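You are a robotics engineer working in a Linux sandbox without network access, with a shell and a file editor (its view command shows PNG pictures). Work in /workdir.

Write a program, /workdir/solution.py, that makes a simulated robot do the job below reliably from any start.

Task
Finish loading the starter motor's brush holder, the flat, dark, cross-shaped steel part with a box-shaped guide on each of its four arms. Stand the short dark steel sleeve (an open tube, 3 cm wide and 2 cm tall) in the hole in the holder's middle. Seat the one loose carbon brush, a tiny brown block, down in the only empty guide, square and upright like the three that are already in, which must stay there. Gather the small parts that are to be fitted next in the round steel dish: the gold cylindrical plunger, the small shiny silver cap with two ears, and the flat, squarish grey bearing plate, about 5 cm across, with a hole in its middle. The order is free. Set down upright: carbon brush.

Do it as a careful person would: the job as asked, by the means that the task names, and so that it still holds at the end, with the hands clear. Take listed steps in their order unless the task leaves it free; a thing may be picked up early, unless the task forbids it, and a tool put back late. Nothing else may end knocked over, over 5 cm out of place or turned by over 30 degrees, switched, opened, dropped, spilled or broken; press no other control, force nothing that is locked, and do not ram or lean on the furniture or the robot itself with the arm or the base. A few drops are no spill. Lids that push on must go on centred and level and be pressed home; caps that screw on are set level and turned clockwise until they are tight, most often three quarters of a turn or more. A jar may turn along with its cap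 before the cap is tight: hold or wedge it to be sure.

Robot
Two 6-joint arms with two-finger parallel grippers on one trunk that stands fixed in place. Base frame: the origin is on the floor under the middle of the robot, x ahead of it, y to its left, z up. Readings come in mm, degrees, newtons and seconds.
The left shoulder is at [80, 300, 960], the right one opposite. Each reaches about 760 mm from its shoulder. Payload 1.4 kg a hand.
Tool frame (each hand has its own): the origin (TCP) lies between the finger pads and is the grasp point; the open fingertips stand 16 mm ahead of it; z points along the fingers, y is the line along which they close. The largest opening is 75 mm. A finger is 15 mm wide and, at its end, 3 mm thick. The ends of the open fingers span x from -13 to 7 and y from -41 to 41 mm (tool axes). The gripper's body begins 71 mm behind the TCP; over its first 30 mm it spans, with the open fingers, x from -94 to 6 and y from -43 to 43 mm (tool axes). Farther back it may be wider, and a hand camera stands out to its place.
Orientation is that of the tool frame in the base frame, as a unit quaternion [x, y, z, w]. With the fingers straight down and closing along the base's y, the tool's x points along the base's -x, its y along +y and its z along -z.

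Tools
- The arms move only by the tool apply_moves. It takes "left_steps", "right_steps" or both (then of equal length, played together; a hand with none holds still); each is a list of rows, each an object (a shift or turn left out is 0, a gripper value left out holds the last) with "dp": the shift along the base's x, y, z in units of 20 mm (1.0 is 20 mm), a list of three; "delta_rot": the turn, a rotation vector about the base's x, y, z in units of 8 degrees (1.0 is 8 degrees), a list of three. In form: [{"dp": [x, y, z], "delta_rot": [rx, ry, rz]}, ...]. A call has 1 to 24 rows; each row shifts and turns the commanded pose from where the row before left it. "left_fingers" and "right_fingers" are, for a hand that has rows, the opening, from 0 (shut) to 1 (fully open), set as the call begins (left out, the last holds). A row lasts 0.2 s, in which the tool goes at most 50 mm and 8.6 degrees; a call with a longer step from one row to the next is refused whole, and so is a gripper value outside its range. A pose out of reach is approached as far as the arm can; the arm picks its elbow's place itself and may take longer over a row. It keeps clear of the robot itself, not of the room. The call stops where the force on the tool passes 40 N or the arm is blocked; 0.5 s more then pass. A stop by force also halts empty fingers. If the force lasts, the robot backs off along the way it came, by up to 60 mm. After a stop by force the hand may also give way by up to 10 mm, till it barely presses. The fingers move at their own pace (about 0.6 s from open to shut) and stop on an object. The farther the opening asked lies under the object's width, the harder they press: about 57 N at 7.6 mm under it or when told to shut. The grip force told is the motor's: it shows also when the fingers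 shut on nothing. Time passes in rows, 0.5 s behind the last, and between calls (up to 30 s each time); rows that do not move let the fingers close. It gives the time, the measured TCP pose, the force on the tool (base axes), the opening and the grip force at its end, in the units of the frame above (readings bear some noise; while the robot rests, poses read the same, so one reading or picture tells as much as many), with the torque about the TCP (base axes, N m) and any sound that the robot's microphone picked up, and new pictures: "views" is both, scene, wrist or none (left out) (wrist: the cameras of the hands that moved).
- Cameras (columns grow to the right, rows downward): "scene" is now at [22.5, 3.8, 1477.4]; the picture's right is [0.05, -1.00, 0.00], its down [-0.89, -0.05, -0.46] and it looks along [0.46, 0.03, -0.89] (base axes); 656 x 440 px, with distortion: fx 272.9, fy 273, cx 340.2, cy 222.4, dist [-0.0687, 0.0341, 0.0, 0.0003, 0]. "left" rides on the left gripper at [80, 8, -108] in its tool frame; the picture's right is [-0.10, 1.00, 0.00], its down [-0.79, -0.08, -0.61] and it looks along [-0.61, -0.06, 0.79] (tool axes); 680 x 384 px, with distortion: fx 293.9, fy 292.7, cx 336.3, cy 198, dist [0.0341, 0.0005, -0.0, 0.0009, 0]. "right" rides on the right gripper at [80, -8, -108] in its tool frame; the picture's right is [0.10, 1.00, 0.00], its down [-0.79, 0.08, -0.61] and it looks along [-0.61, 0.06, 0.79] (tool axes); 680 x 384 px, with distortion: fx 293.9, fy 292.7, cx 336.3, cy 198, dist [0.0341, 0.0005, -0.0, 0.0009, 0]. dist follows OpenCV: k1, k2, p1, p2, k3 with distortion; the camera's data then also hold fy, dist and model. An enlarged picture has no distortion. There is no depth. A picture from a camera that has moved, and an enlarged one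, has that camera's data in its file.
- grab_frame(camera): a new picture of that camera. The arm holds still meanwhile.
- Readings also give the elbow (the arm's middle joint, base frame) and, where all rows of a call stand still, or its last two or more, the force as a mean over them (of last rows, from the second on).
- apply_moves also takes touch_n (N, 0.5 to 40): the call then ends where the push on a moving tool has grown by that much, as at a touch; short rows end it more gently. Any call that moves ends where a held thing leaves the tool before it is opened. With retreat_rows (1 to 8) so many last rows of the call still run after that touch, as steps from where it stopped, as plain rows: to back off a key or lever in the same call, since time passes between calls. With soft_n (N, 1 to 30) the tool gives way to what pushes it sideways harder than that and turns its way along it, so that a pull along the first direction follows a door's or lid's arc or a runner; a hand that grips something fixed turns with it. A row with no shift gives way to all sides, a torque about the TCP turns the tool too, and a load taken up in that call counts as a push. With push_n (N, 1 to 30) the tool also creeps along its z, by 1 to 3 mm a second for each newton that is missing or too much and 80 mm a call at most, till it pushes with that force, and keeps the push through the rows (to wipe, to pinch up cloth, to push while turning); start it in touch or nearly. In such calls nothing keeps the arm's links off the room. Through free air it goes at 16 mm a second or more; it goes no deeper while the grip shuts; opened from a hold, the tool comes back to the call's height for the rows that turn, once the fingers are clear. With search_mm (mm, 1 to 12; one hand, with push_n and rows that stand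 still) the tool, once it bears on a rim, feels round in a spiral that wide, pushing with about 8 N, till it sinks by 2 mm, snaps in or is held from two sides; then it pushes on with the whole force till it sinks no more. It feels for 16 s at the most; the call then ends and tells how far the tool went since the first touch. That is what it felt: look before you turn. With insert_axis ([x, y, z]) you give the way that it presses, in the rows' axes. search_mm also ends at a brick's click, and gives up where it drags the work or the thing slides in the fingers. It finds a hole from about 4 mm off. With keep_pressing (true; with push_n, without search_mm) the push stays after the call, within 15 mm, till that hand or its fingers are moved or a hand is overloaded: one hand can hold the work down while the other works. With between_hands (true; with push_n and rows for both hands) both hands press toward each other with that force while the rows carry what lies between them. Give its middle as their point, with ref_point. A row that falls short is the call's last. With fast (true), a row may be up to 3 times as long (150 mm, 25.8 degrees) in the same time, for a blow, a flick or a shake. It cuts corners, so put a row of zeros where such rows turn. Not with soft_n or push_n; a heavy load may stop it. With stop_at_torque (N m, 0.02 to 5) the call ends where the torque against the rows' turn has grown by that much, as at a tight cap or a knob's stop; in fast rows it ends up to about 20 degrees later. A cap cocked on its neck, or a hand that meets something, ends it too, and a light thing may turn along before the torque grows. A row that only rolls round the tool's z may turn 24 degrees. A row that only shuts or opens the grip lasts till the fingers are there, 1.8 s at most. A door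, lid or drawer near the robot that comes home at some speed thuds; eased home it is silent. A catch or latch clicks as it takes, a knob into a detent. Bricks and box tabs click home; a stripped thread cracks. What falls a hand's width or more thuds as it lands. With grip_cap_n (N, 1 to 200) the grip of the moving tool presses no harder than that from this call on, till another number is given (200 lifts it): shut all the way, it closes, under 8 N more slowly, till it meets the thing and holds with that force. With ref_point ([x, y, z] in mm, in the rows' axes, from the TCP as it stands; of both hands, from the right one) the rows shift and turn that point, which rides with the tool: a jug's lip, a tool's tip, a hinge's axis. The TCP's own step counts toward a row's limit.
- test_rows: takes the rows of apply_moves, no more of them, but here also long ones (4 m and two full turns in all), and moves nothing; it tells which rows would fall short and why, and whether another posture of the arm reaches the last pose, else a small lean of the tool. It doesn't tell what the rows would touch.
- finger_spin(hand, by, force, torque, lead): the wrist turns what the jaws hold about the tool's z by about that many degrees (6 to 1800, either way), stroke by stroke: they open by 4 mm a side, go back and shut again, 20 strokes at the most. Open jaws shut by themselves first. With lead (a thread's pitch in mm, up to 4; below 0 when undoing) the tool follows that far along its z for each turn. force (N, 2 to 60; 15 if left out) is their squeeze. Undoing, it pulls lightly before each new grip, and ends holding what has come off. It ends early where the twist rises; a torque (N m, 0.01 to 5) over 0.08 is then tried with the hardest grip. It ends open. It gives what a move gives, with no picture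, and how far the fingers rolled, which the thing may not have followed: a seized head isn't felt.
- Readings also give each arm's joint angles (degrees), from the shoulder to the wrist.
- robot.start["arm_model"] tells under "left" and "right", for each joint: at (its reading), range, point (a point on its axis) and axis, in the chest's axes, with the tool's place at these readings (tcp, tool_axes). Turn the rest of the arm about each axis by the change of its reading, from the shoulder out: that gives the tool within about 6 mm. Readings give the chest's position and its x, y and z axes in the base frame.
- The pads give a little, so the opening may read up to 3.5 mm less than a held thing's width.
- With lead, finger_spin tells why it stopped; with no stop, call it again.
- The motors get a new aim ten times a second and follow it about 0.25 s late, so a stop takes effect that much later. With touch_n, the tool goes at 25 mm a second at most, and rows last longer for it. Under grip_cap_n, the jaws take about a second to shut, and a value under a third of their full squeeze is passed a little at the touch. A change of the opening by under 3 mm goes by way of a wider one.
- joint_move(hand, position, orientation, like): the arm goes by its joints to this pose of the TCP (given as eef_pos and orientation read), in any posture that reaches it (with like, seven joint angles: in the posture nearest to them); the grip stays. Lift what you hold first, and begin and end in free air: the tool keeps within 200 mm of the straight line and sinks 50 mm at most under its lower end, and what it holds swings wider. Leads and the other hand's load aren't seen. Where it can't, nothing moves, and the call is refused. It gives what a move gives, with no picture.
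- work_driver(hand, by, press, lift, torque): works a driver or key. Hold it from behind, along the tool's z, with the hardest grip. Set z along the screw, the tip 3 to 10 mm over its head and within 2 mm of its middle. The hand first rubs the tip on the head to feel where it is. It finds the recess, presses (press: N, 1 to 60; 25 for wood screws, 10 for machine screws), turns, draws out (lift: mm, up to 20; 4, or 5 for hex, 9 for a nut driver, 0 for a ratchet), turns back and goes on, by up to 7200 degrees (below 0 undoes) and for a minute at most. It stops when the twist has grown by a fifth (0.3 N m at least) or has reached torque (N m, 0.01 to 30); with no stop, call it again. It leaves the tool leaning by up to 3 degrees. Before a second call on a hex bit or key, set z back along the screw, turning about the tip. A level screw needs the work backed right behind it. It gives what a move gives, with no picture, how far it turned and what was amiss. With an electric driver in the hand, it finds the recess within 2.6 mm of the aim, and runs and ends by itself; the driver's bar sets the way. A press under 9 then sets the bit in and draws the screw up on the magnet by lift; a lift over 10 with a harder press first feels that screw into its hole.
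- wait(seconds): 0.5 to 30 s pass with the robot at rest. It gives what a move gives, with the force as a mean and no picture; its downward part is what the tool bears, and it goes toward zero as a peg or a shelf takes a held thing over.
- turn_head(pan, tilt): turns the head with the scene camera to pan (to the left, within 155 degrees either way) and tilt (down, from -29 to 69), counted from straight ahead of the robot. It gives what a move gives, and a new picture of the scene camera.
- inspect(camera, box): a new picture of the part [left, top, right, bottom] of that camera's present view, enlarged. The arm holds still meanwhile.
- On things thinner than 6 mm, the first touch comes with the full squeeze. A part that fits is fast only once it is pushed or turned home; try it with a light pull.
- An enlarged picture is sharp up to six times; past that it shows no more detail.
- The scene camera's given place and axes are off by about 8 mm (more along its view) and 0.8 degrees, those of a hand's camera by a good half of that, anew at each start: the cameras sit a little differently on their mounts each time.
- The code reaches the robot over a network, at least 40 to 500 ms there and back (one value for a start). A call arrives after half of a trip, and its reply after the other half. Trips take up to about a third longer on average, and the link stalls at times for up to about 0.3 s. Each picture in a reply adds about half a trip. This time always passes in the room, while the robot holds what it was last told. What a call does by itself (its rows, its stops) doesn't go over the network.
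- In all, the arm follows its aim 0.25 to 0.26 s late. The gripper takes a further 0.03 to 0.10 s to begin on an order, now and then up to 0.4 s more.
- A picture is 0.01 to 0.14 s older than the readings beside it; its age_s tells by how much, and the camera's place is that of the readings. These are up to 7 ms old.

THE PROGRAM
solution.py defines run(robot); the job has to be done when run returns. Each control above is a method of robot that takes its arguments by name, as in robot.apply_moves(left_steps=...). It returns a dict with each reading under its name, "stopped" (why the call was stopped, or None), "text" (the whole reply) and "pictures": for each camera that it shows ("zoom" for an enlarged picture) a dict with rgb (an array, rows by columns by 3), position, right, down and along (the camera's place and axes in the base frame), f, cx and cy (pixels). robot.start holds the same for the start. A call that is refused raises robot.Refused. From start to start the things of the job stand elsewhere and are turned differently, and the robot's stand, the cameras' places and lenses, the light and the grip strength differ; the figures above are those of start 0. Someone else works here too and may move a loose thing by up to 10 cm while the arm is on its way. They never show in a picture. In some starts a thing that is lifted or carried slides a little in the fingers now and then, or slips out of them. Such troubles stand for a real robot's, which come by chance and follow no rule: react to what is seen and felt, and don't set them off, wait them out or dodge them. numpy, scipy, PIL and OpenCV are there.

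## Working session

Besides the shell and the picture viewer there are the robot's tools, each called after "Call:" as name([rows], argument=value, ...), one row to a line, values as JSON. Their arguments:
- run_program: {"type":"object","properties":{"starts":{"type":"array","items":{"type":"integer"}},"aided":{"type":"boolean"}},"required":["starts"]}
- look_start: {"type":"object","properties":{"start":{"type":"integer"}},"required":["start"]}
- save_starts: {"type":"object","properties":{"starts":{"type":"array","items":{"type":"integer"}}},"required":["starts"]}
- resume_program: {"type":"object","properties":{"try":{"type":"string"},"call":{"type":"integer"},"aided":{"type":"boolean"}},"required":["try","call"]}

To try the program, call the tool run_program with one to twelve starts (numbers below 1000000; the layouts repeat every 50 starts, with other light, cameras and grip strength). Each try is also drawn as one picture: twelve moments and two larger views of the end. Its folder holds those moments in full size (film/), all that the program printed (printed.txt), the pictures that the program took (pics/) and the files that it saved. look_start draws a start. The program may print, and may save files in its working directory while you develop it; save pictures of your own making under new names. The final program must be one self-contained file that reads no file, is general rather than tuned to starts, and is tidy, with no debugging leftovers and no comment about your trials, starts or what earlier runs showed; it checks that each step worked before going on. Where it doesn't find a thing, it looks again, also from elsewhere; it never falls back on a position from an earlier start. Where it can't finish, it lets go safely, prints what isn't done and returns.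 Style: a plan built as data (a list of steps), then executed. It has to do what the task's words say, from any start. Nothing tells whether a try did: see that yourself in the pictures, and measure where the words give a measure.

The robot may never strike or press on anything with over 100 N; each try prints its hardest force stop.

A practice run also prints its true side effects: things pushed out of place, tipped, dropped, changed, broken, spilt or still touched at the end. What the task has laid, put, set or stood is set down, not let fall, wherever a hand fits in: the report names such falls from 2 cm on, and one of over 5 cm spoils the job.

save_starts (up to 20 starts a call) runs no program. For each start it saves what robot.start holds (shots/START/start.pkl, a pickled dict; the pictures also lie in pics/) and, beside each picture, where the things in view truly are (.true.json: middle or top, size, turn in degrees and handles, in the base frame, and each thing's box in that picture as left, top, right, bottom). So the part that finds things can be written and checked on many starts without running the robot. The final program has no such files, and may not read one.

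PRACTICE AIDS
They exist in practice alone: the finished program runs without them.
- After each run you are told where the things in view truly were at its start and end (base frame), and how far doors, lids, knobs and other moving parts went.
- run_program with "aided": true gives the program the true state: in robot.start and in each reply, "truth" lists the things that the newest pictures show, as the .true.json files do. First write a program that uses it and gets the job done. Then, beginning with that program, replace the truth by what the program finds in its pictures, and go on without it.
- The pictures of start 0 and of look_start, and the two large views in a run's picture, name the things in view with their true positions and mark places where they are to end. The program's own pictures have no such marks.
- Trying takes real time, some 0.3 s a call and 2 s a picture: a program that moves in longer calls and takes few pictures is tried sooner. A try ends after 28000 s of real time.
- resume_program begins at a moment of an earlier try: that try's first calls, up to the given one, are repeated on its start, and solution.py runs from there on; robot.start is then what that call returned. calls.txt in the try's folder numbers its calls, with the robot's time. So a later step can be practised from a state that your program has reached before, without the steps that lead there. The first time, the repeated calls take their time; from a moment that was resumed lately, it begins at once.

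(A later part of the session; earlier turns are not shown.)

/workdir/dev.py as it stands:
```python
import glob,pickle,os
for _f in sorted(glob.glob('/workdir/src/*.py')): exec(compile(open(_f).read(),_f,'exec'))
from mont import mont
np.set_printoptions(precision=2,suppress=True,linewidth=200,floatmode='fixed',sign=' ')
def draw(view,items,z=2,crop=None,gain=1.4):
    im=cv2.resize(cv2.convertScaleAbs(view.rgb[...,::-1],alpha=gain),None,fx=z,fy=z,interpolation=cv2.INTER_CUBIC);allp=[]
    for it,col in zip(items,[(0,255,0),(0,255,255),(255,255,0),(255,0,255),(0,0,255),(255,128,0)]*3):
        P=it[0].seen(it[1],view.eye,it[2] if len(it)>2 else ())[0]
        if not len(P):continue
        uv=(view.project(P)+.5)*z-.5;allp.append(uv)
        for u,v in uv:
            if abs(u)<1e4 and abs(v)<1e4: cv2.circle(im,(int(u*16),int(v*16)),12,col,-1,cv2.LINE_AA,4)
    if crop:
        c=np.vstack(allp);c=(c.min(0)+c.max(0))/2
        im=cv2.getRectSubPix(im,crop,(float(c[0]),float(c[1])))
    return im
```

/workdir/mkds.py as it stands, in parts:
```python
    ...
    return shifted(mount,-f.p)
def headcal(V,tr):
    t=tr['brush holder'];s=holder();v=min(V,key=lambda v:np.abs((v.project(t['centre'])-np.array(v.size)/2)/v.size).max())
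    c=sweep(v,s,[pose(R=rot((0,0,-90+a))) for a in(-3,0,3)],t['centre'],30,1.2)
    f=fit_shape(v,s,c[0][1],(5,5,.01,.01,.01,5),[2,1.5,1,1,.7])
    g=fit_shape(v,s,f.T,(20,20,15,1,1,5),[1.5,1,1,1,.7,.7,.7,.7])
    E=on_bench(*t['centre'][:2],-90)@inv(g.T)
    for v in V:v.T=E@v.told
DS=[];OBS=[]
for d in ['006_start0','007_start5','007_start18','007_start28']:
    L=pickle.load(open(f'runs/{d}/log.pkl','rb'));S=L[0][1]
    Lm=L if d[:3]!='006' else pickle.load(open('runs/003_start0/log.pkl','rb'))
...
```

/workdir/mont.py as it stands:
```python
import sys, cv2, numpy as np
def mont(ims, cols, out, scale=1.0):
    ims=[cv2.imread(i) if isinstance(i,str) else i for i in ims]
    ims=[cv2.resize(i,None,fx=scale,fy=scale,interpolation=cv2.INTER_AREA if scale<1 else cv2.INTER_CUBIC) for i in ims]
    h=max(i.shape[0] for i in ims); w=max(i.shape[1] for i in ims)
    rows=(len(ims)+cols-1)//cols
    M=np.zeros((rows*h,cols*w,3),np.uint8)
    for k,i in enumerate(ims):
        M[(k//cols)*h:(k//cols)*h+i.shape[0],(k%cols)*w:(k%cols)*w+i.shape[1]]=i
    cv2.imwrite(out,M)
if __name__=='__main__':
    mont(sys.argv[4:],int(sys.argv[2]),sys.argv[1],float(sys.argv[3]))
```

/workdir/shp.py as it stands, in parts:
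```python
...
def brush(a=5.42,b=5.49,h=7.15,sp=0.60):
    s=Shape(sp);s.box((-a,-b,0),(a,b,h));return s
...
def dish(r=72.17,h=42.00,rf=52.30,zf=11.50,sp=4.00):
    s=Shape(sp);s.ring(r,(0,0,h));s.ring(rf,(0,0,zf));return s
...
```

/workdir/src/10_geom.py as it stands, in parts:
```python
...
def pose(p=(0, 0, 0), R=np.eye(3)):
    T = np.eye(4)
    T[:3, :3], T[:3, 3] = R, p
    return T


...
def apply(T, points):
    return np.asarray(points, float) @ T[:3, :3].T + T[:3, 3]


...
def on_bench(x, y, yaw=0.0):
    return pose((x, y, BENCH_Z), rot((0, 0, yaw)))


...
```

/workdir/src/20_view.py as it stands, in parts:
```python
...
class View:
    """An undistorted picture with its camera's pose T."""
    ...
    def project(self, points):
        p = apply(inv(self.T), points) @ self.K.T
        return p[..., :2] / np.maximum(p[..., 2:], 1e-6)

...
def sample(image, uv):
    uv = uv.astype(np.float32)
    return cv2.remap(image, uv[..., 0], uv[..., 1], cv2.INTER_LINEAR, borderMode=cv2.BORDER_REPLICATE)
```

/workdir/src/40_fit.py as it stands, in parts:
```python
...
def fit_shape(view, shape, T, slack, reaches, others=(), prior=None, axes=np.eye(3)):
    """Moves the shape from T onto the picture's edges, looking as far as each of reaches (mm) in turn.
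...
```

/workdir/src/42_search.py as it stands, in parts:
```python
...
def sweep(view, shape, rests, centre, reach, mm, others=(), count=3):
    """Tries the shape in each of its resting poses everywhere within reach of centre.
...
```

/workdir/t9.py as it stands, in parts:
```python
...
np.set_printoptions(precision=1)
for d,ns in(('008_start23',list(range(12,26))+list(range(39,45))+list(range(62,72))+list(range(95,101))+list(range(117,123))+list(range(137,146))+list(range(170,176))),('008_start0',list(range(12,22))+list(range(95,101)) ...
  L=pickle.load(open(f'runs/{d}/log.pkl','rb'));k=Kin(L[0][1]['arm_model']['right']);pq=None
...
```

View /workdir/v/m1.png

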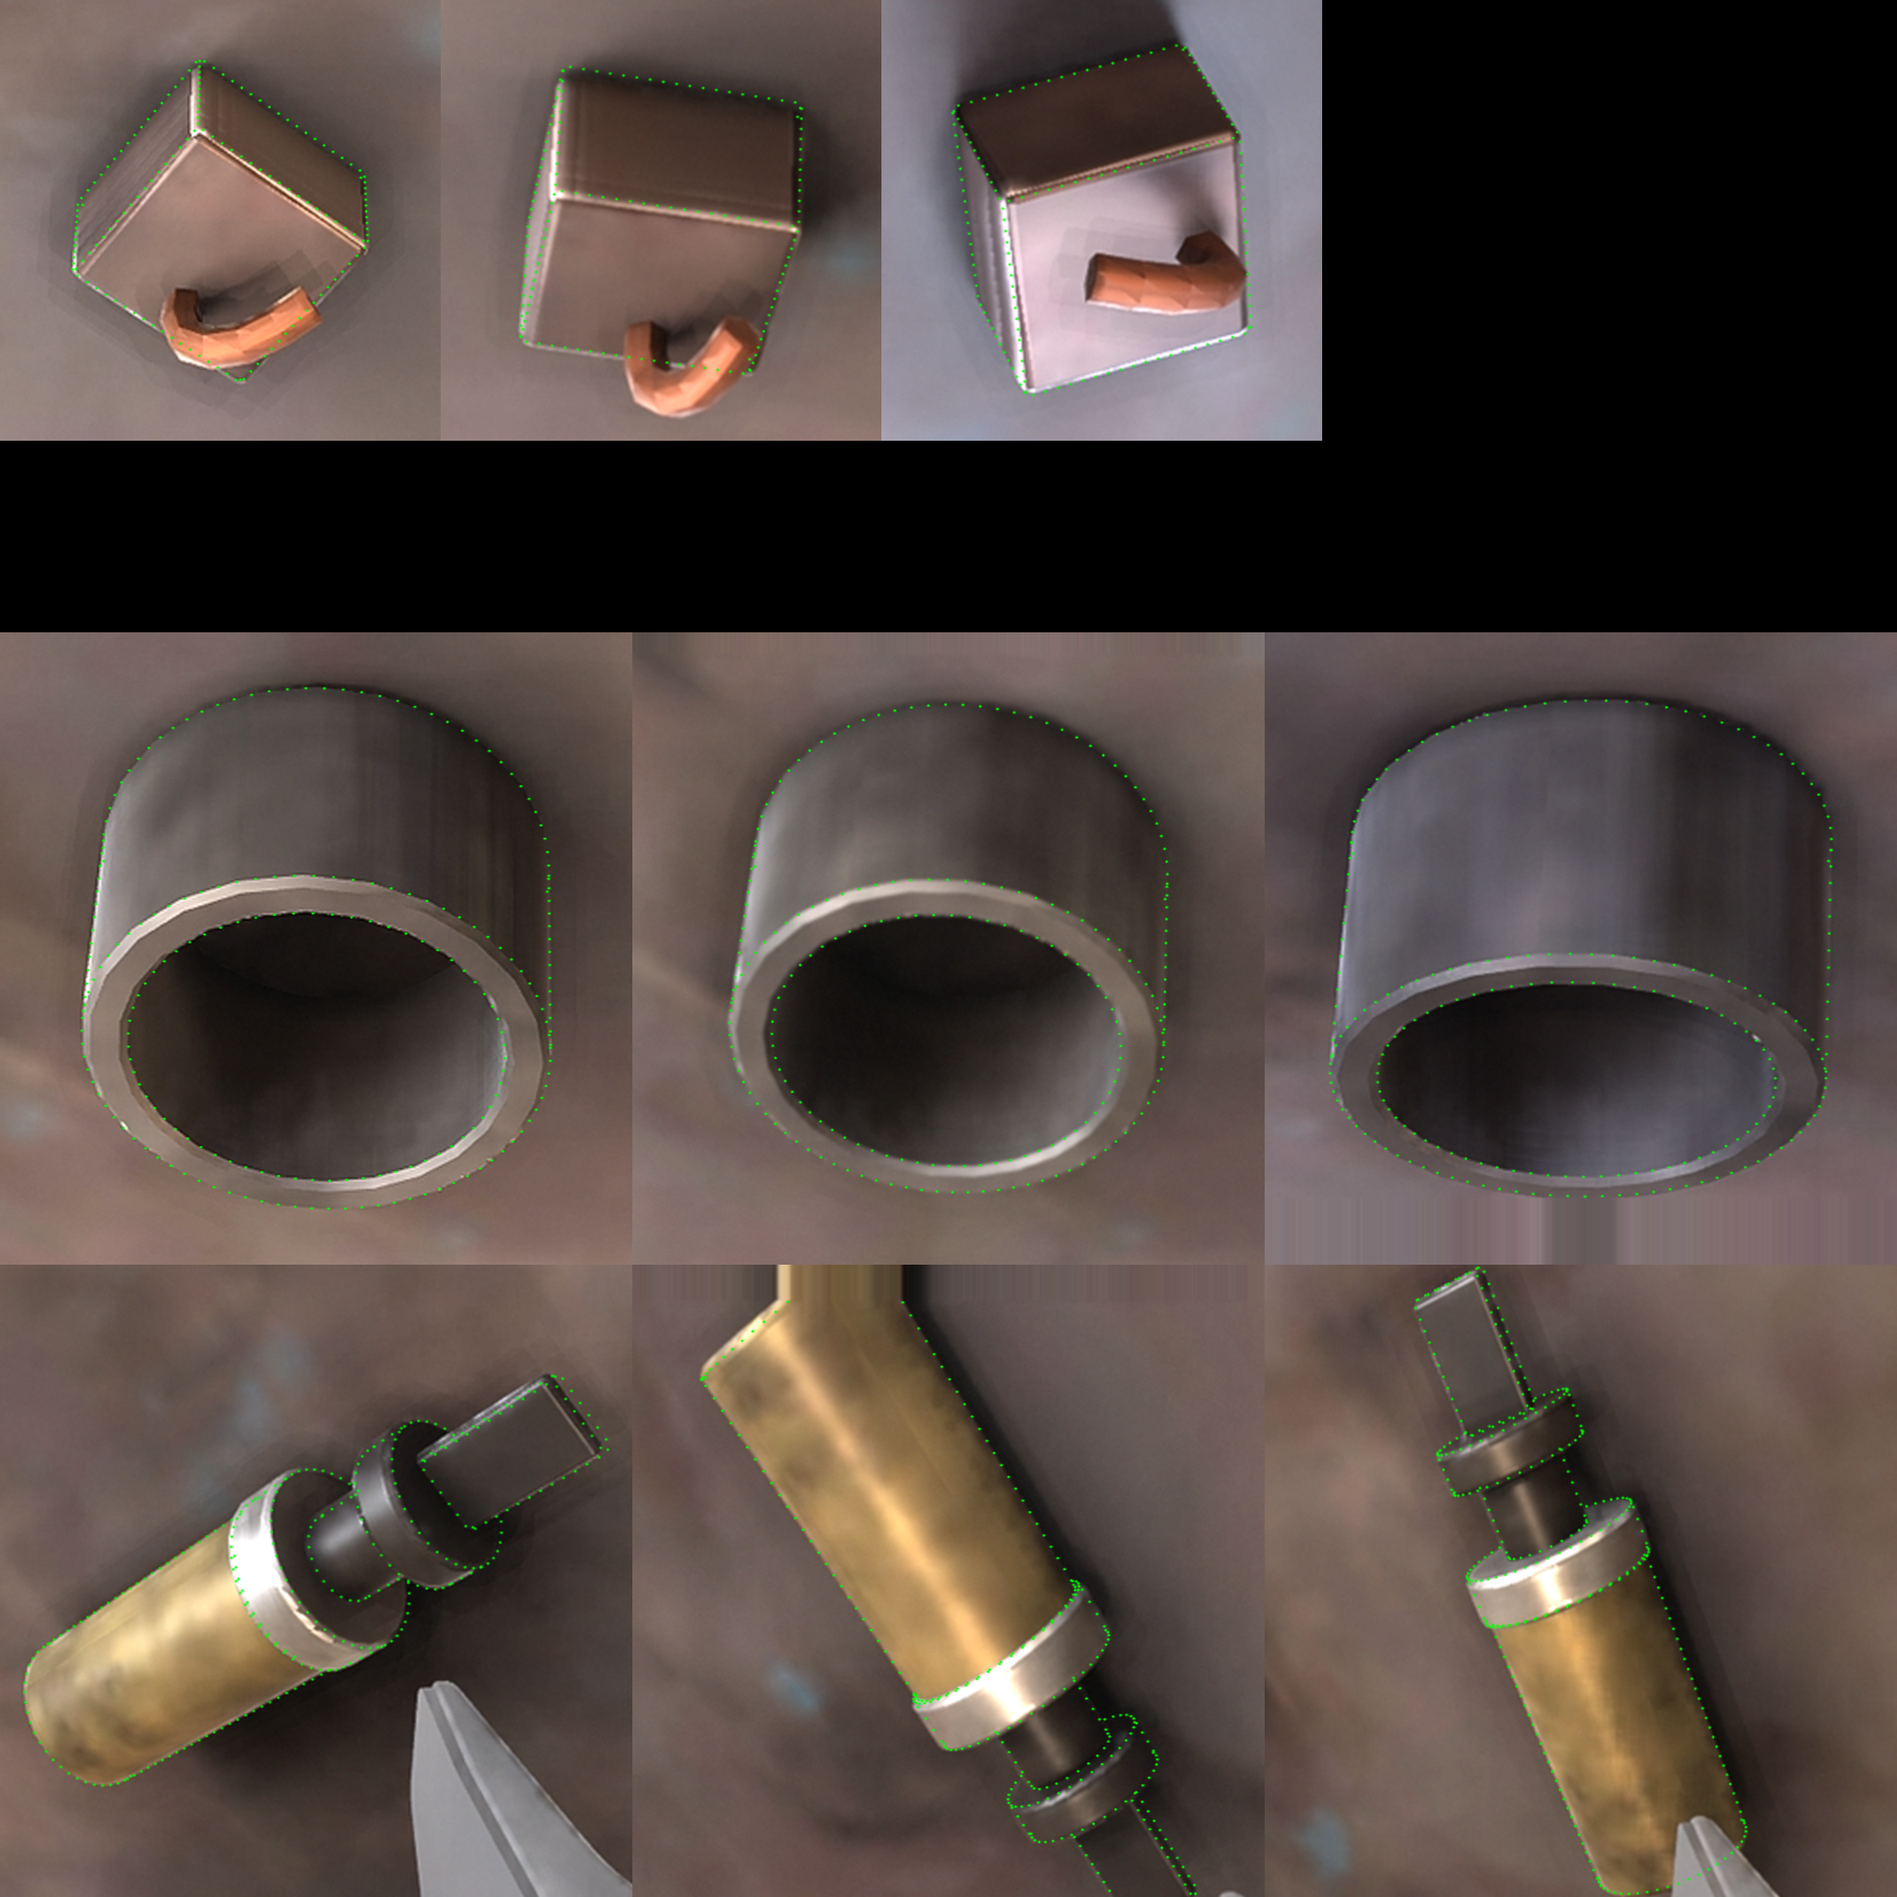

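```bash
cd /workdir && cat > t11.py <<'E'
from dev import *
exec(open('shp.py').read())
DS=pickle.load(open('ds.pkl','rb'))
g=np.array(list(product(np.arange(-8,8,.3),np.arange(-8,8,.3),np.arange(7.6,16,.3))));vote=np.zeros(len(g));n=0;ims=[]
def red(v):
    L=cv2.GaussianBlur(v.log,(0,0),.8);r=L[...,0]-(L[...,1]+L[...,2])/2;return r-np.median(r)
for d in DS:
    if d['tag']!='worn carbon brush':continue
    v=View(d['pic']);v.T=d['E']@v.told;t=d['truth'];s=brush(5.41,5.54,7.22)
    c=sweep(v,s,[pose(R=rot((0,0,t['yaw']+a))) for a in(-3,0,3)],t['centre'],8,.5)
    f=fit_shape(v,s,c[0][1],(5,5,.3,.4,.4,5),[1,1,.7,.5,.4,.4])
    r=red(v);uv=v.project(apply(f.T,g));val=np.concatenate([sample(r,u[None])[0] for u in np.array_split(uv,5)])
    m=np.percentile(r,99.85);vote+=val>.62*m;n+=1
    print(d['run'],round(f.score,2),'max',round(m,2),'top',sample(r,v.project(apply(f.T,[[-3,3,7.2],[3,3,7.2],[3,-3,7.2],[-3,-3,7.2]]))[None])[0])
    ims.append(cv2.getRectSubPix(cv2.cvtColor(np.clip(r*400,0,255).astype(np.uint8),cv2.COLOR_GRAY2BGR),(240,240),tuple(v.project(f.p+[0,0,7]))))
P=g[vote>=n-1];print(len(P),P.min(0),P.max(0))
for x in np.arange(-6,7,1.):
    Q=P[np.abs(P[:,0]-x)<.5]
    if len(Q):print(x,len(Q),Q.mean(0),Q[:,2].min(),Q[:,2].max())
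for d in DS:
    if d['tag']=='steel parts dish':
        v=View(d['pic']);ims.append(cv2.resize(v.rgb[...,::-1],(424,240)))
mont(ims,5,'v/m1.png',.9)
E
python3 t11.py
```

```text
006_start0 0.68 max 0.47 top [ 0.11  0.46  0.07  0.12]
006_start0 0.78 max 0.46 top [ 0.10  0.07  0.05  0.09]
006_start0 0.74 max 0.46 top [ 0.13  0.47  0.10  0.13]
006_start0 0.71 max 0.5 top [ 0.12  0.49  0.05  0.08]
007_start5 0.69 max 0.43 top [ 0.09  0.10  0.06  0.08]
007_start5 0.66 max 0.45 top [ 0.12  0.10  0.10  0.12]
007_start5 0.71 max 0.53 top [ 0.08  0.07  0.04  0.07]Traceback (most recent call last):
  File "/workdir/t11.py", line 11, in <module>
    f=fit_shape(v,s,c[0][1],(5,5,.3,.4,.4,5),[1,1,.7,.5,.4,.4])
                    ~^^^
IndexError: list index out of range
```

View /workdir/v/m1.png

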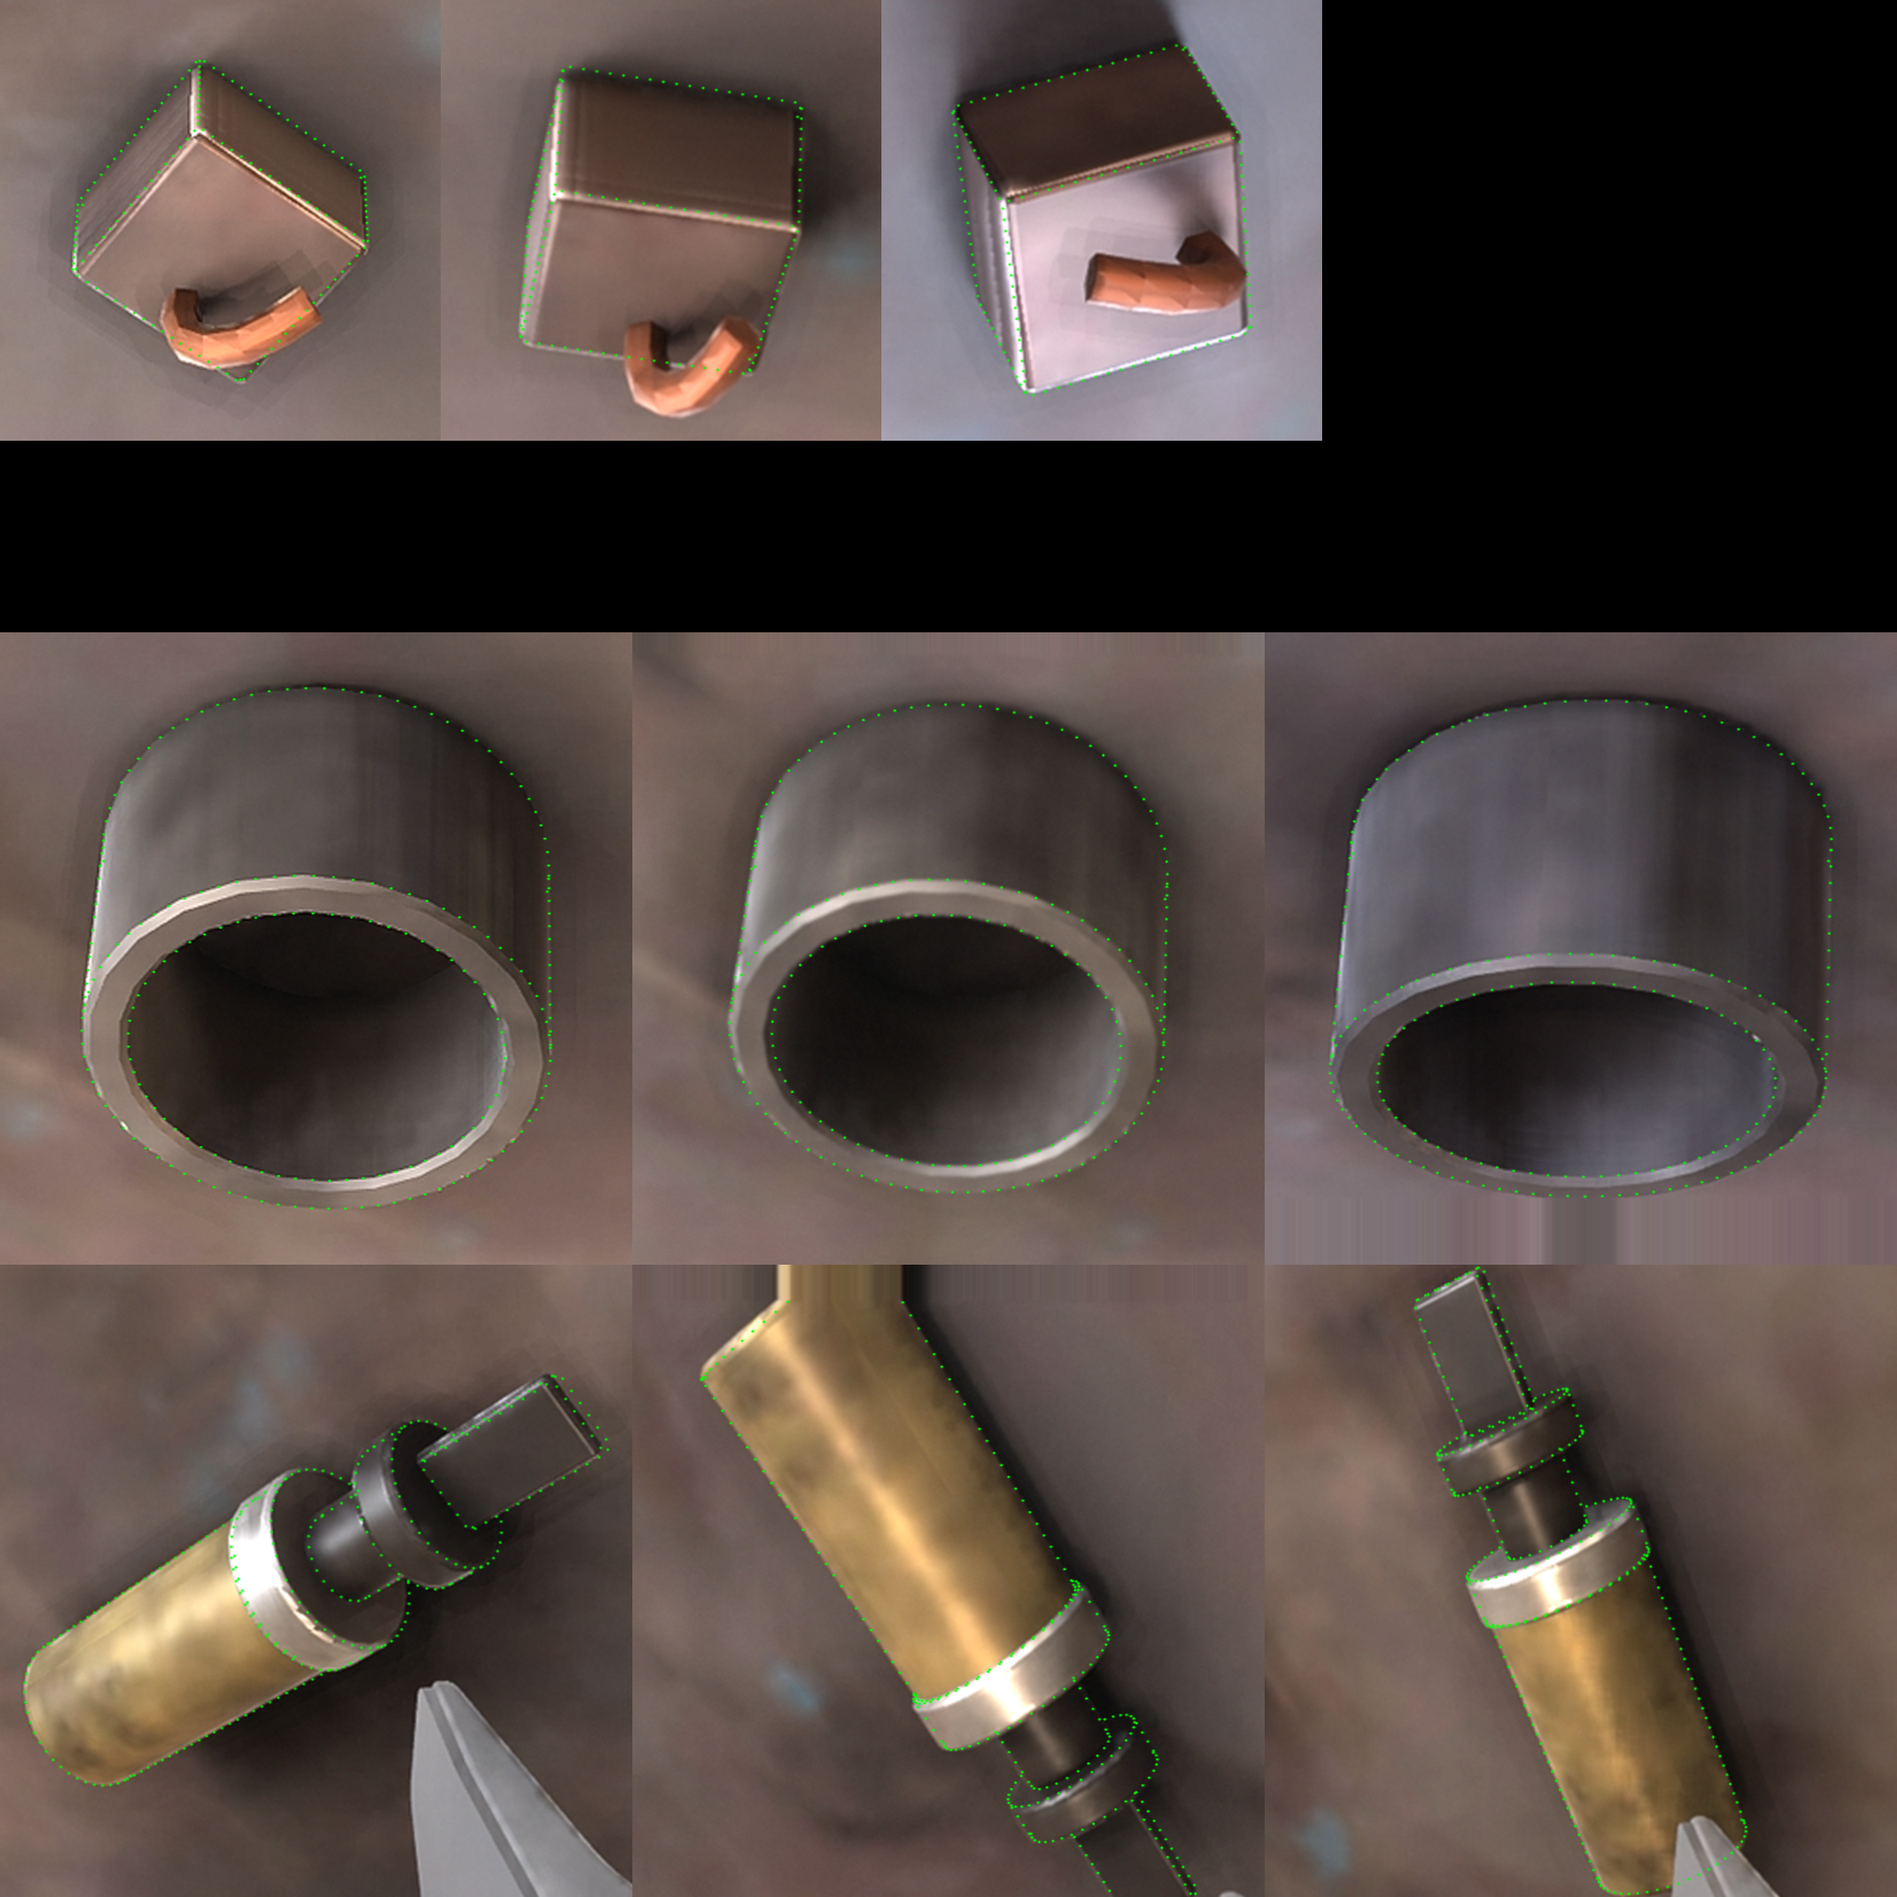

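```bash
cd /workdir && sed -i 's/^    f=fit_shape(v,s,c\[0\]\[1\]/    if not c:continue\n&/; s/^    print(d\[.run.\],round/    if 0:print(d["run"],round/' t11.py && python3 t11.py
```

```text
1093 [-3.20 -0.50  7.60] [  4.30   4.30  13.30]
-3.0 59 [-2.77  3.51 11.91] 10.899999999999999 12.999999999999996
-2.0 130 [-1.98  3.49 11.74] 10.299999999999997 13.299999999999997
-1.0 184 [-0.95  3.17 11.73] 9.999999999999998 13.299999999999997
0.0 128 [  0.11   2.69  11.83] 10.299999999999997 13.299999999999997
1.0 125 [  0.99   2.28  11.68] 10.299999999999997 12.999999999999996
2.0 174 [  2.11   1.43  10.89] 7.6 12.399999999999997
3.0 187 [ 3.10  0.70  9.59] 7.6 11.799999999999997
4.0 106 [ 3.85  0.50  8.96] 7.6 10.599999999999998
```

```bash
cd /workdir
cat > t12.py <<'E'
from dev import *
exec(open('shp.py').read())
src=open('mkds.py').read();exec(src[src.index('def headcal'):src.index('DS=[]')])
ims=[];DS=pickle.load(open('ds.pkl','rb'));VV=[]
for d in ['007_start5','007_start18','008_start23']:
    L=pickle.load(open(f'runs/{d}/log.pkl','rb'));V=[View(r['pictures']['zoom']) for t,r in L if t=='zs'];tr={}
    for t,r in L[::-1]:
        for x in r.get('truth') or []:tr[x['name']]=x
    headcal(V,tr);t=tr['steel parts dish'];VV.append((min(V,key=lambda v:np.abs((v.project(t['centre'])-np.array(v.size)/2)/v.size).max()),t))
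for d in DS:
    if d['tag']=='steel parts dish' and d['run'][-2:]!='28':v=View(d['pic']);v.T=d['E']@v.told;VV.append((v,d['truth']))
for v,t in VV:
    s=dish(73.5,42,58,11.5);ims.append(draw(v,[(s,on_bench(*t['centre'][:2]))],2 if v.eye[2]>1200 else 1,(620,560),1.2))
mont(ims,3,'v/m1.png')
E
python3 t12.py
```

```text
(no output)
```

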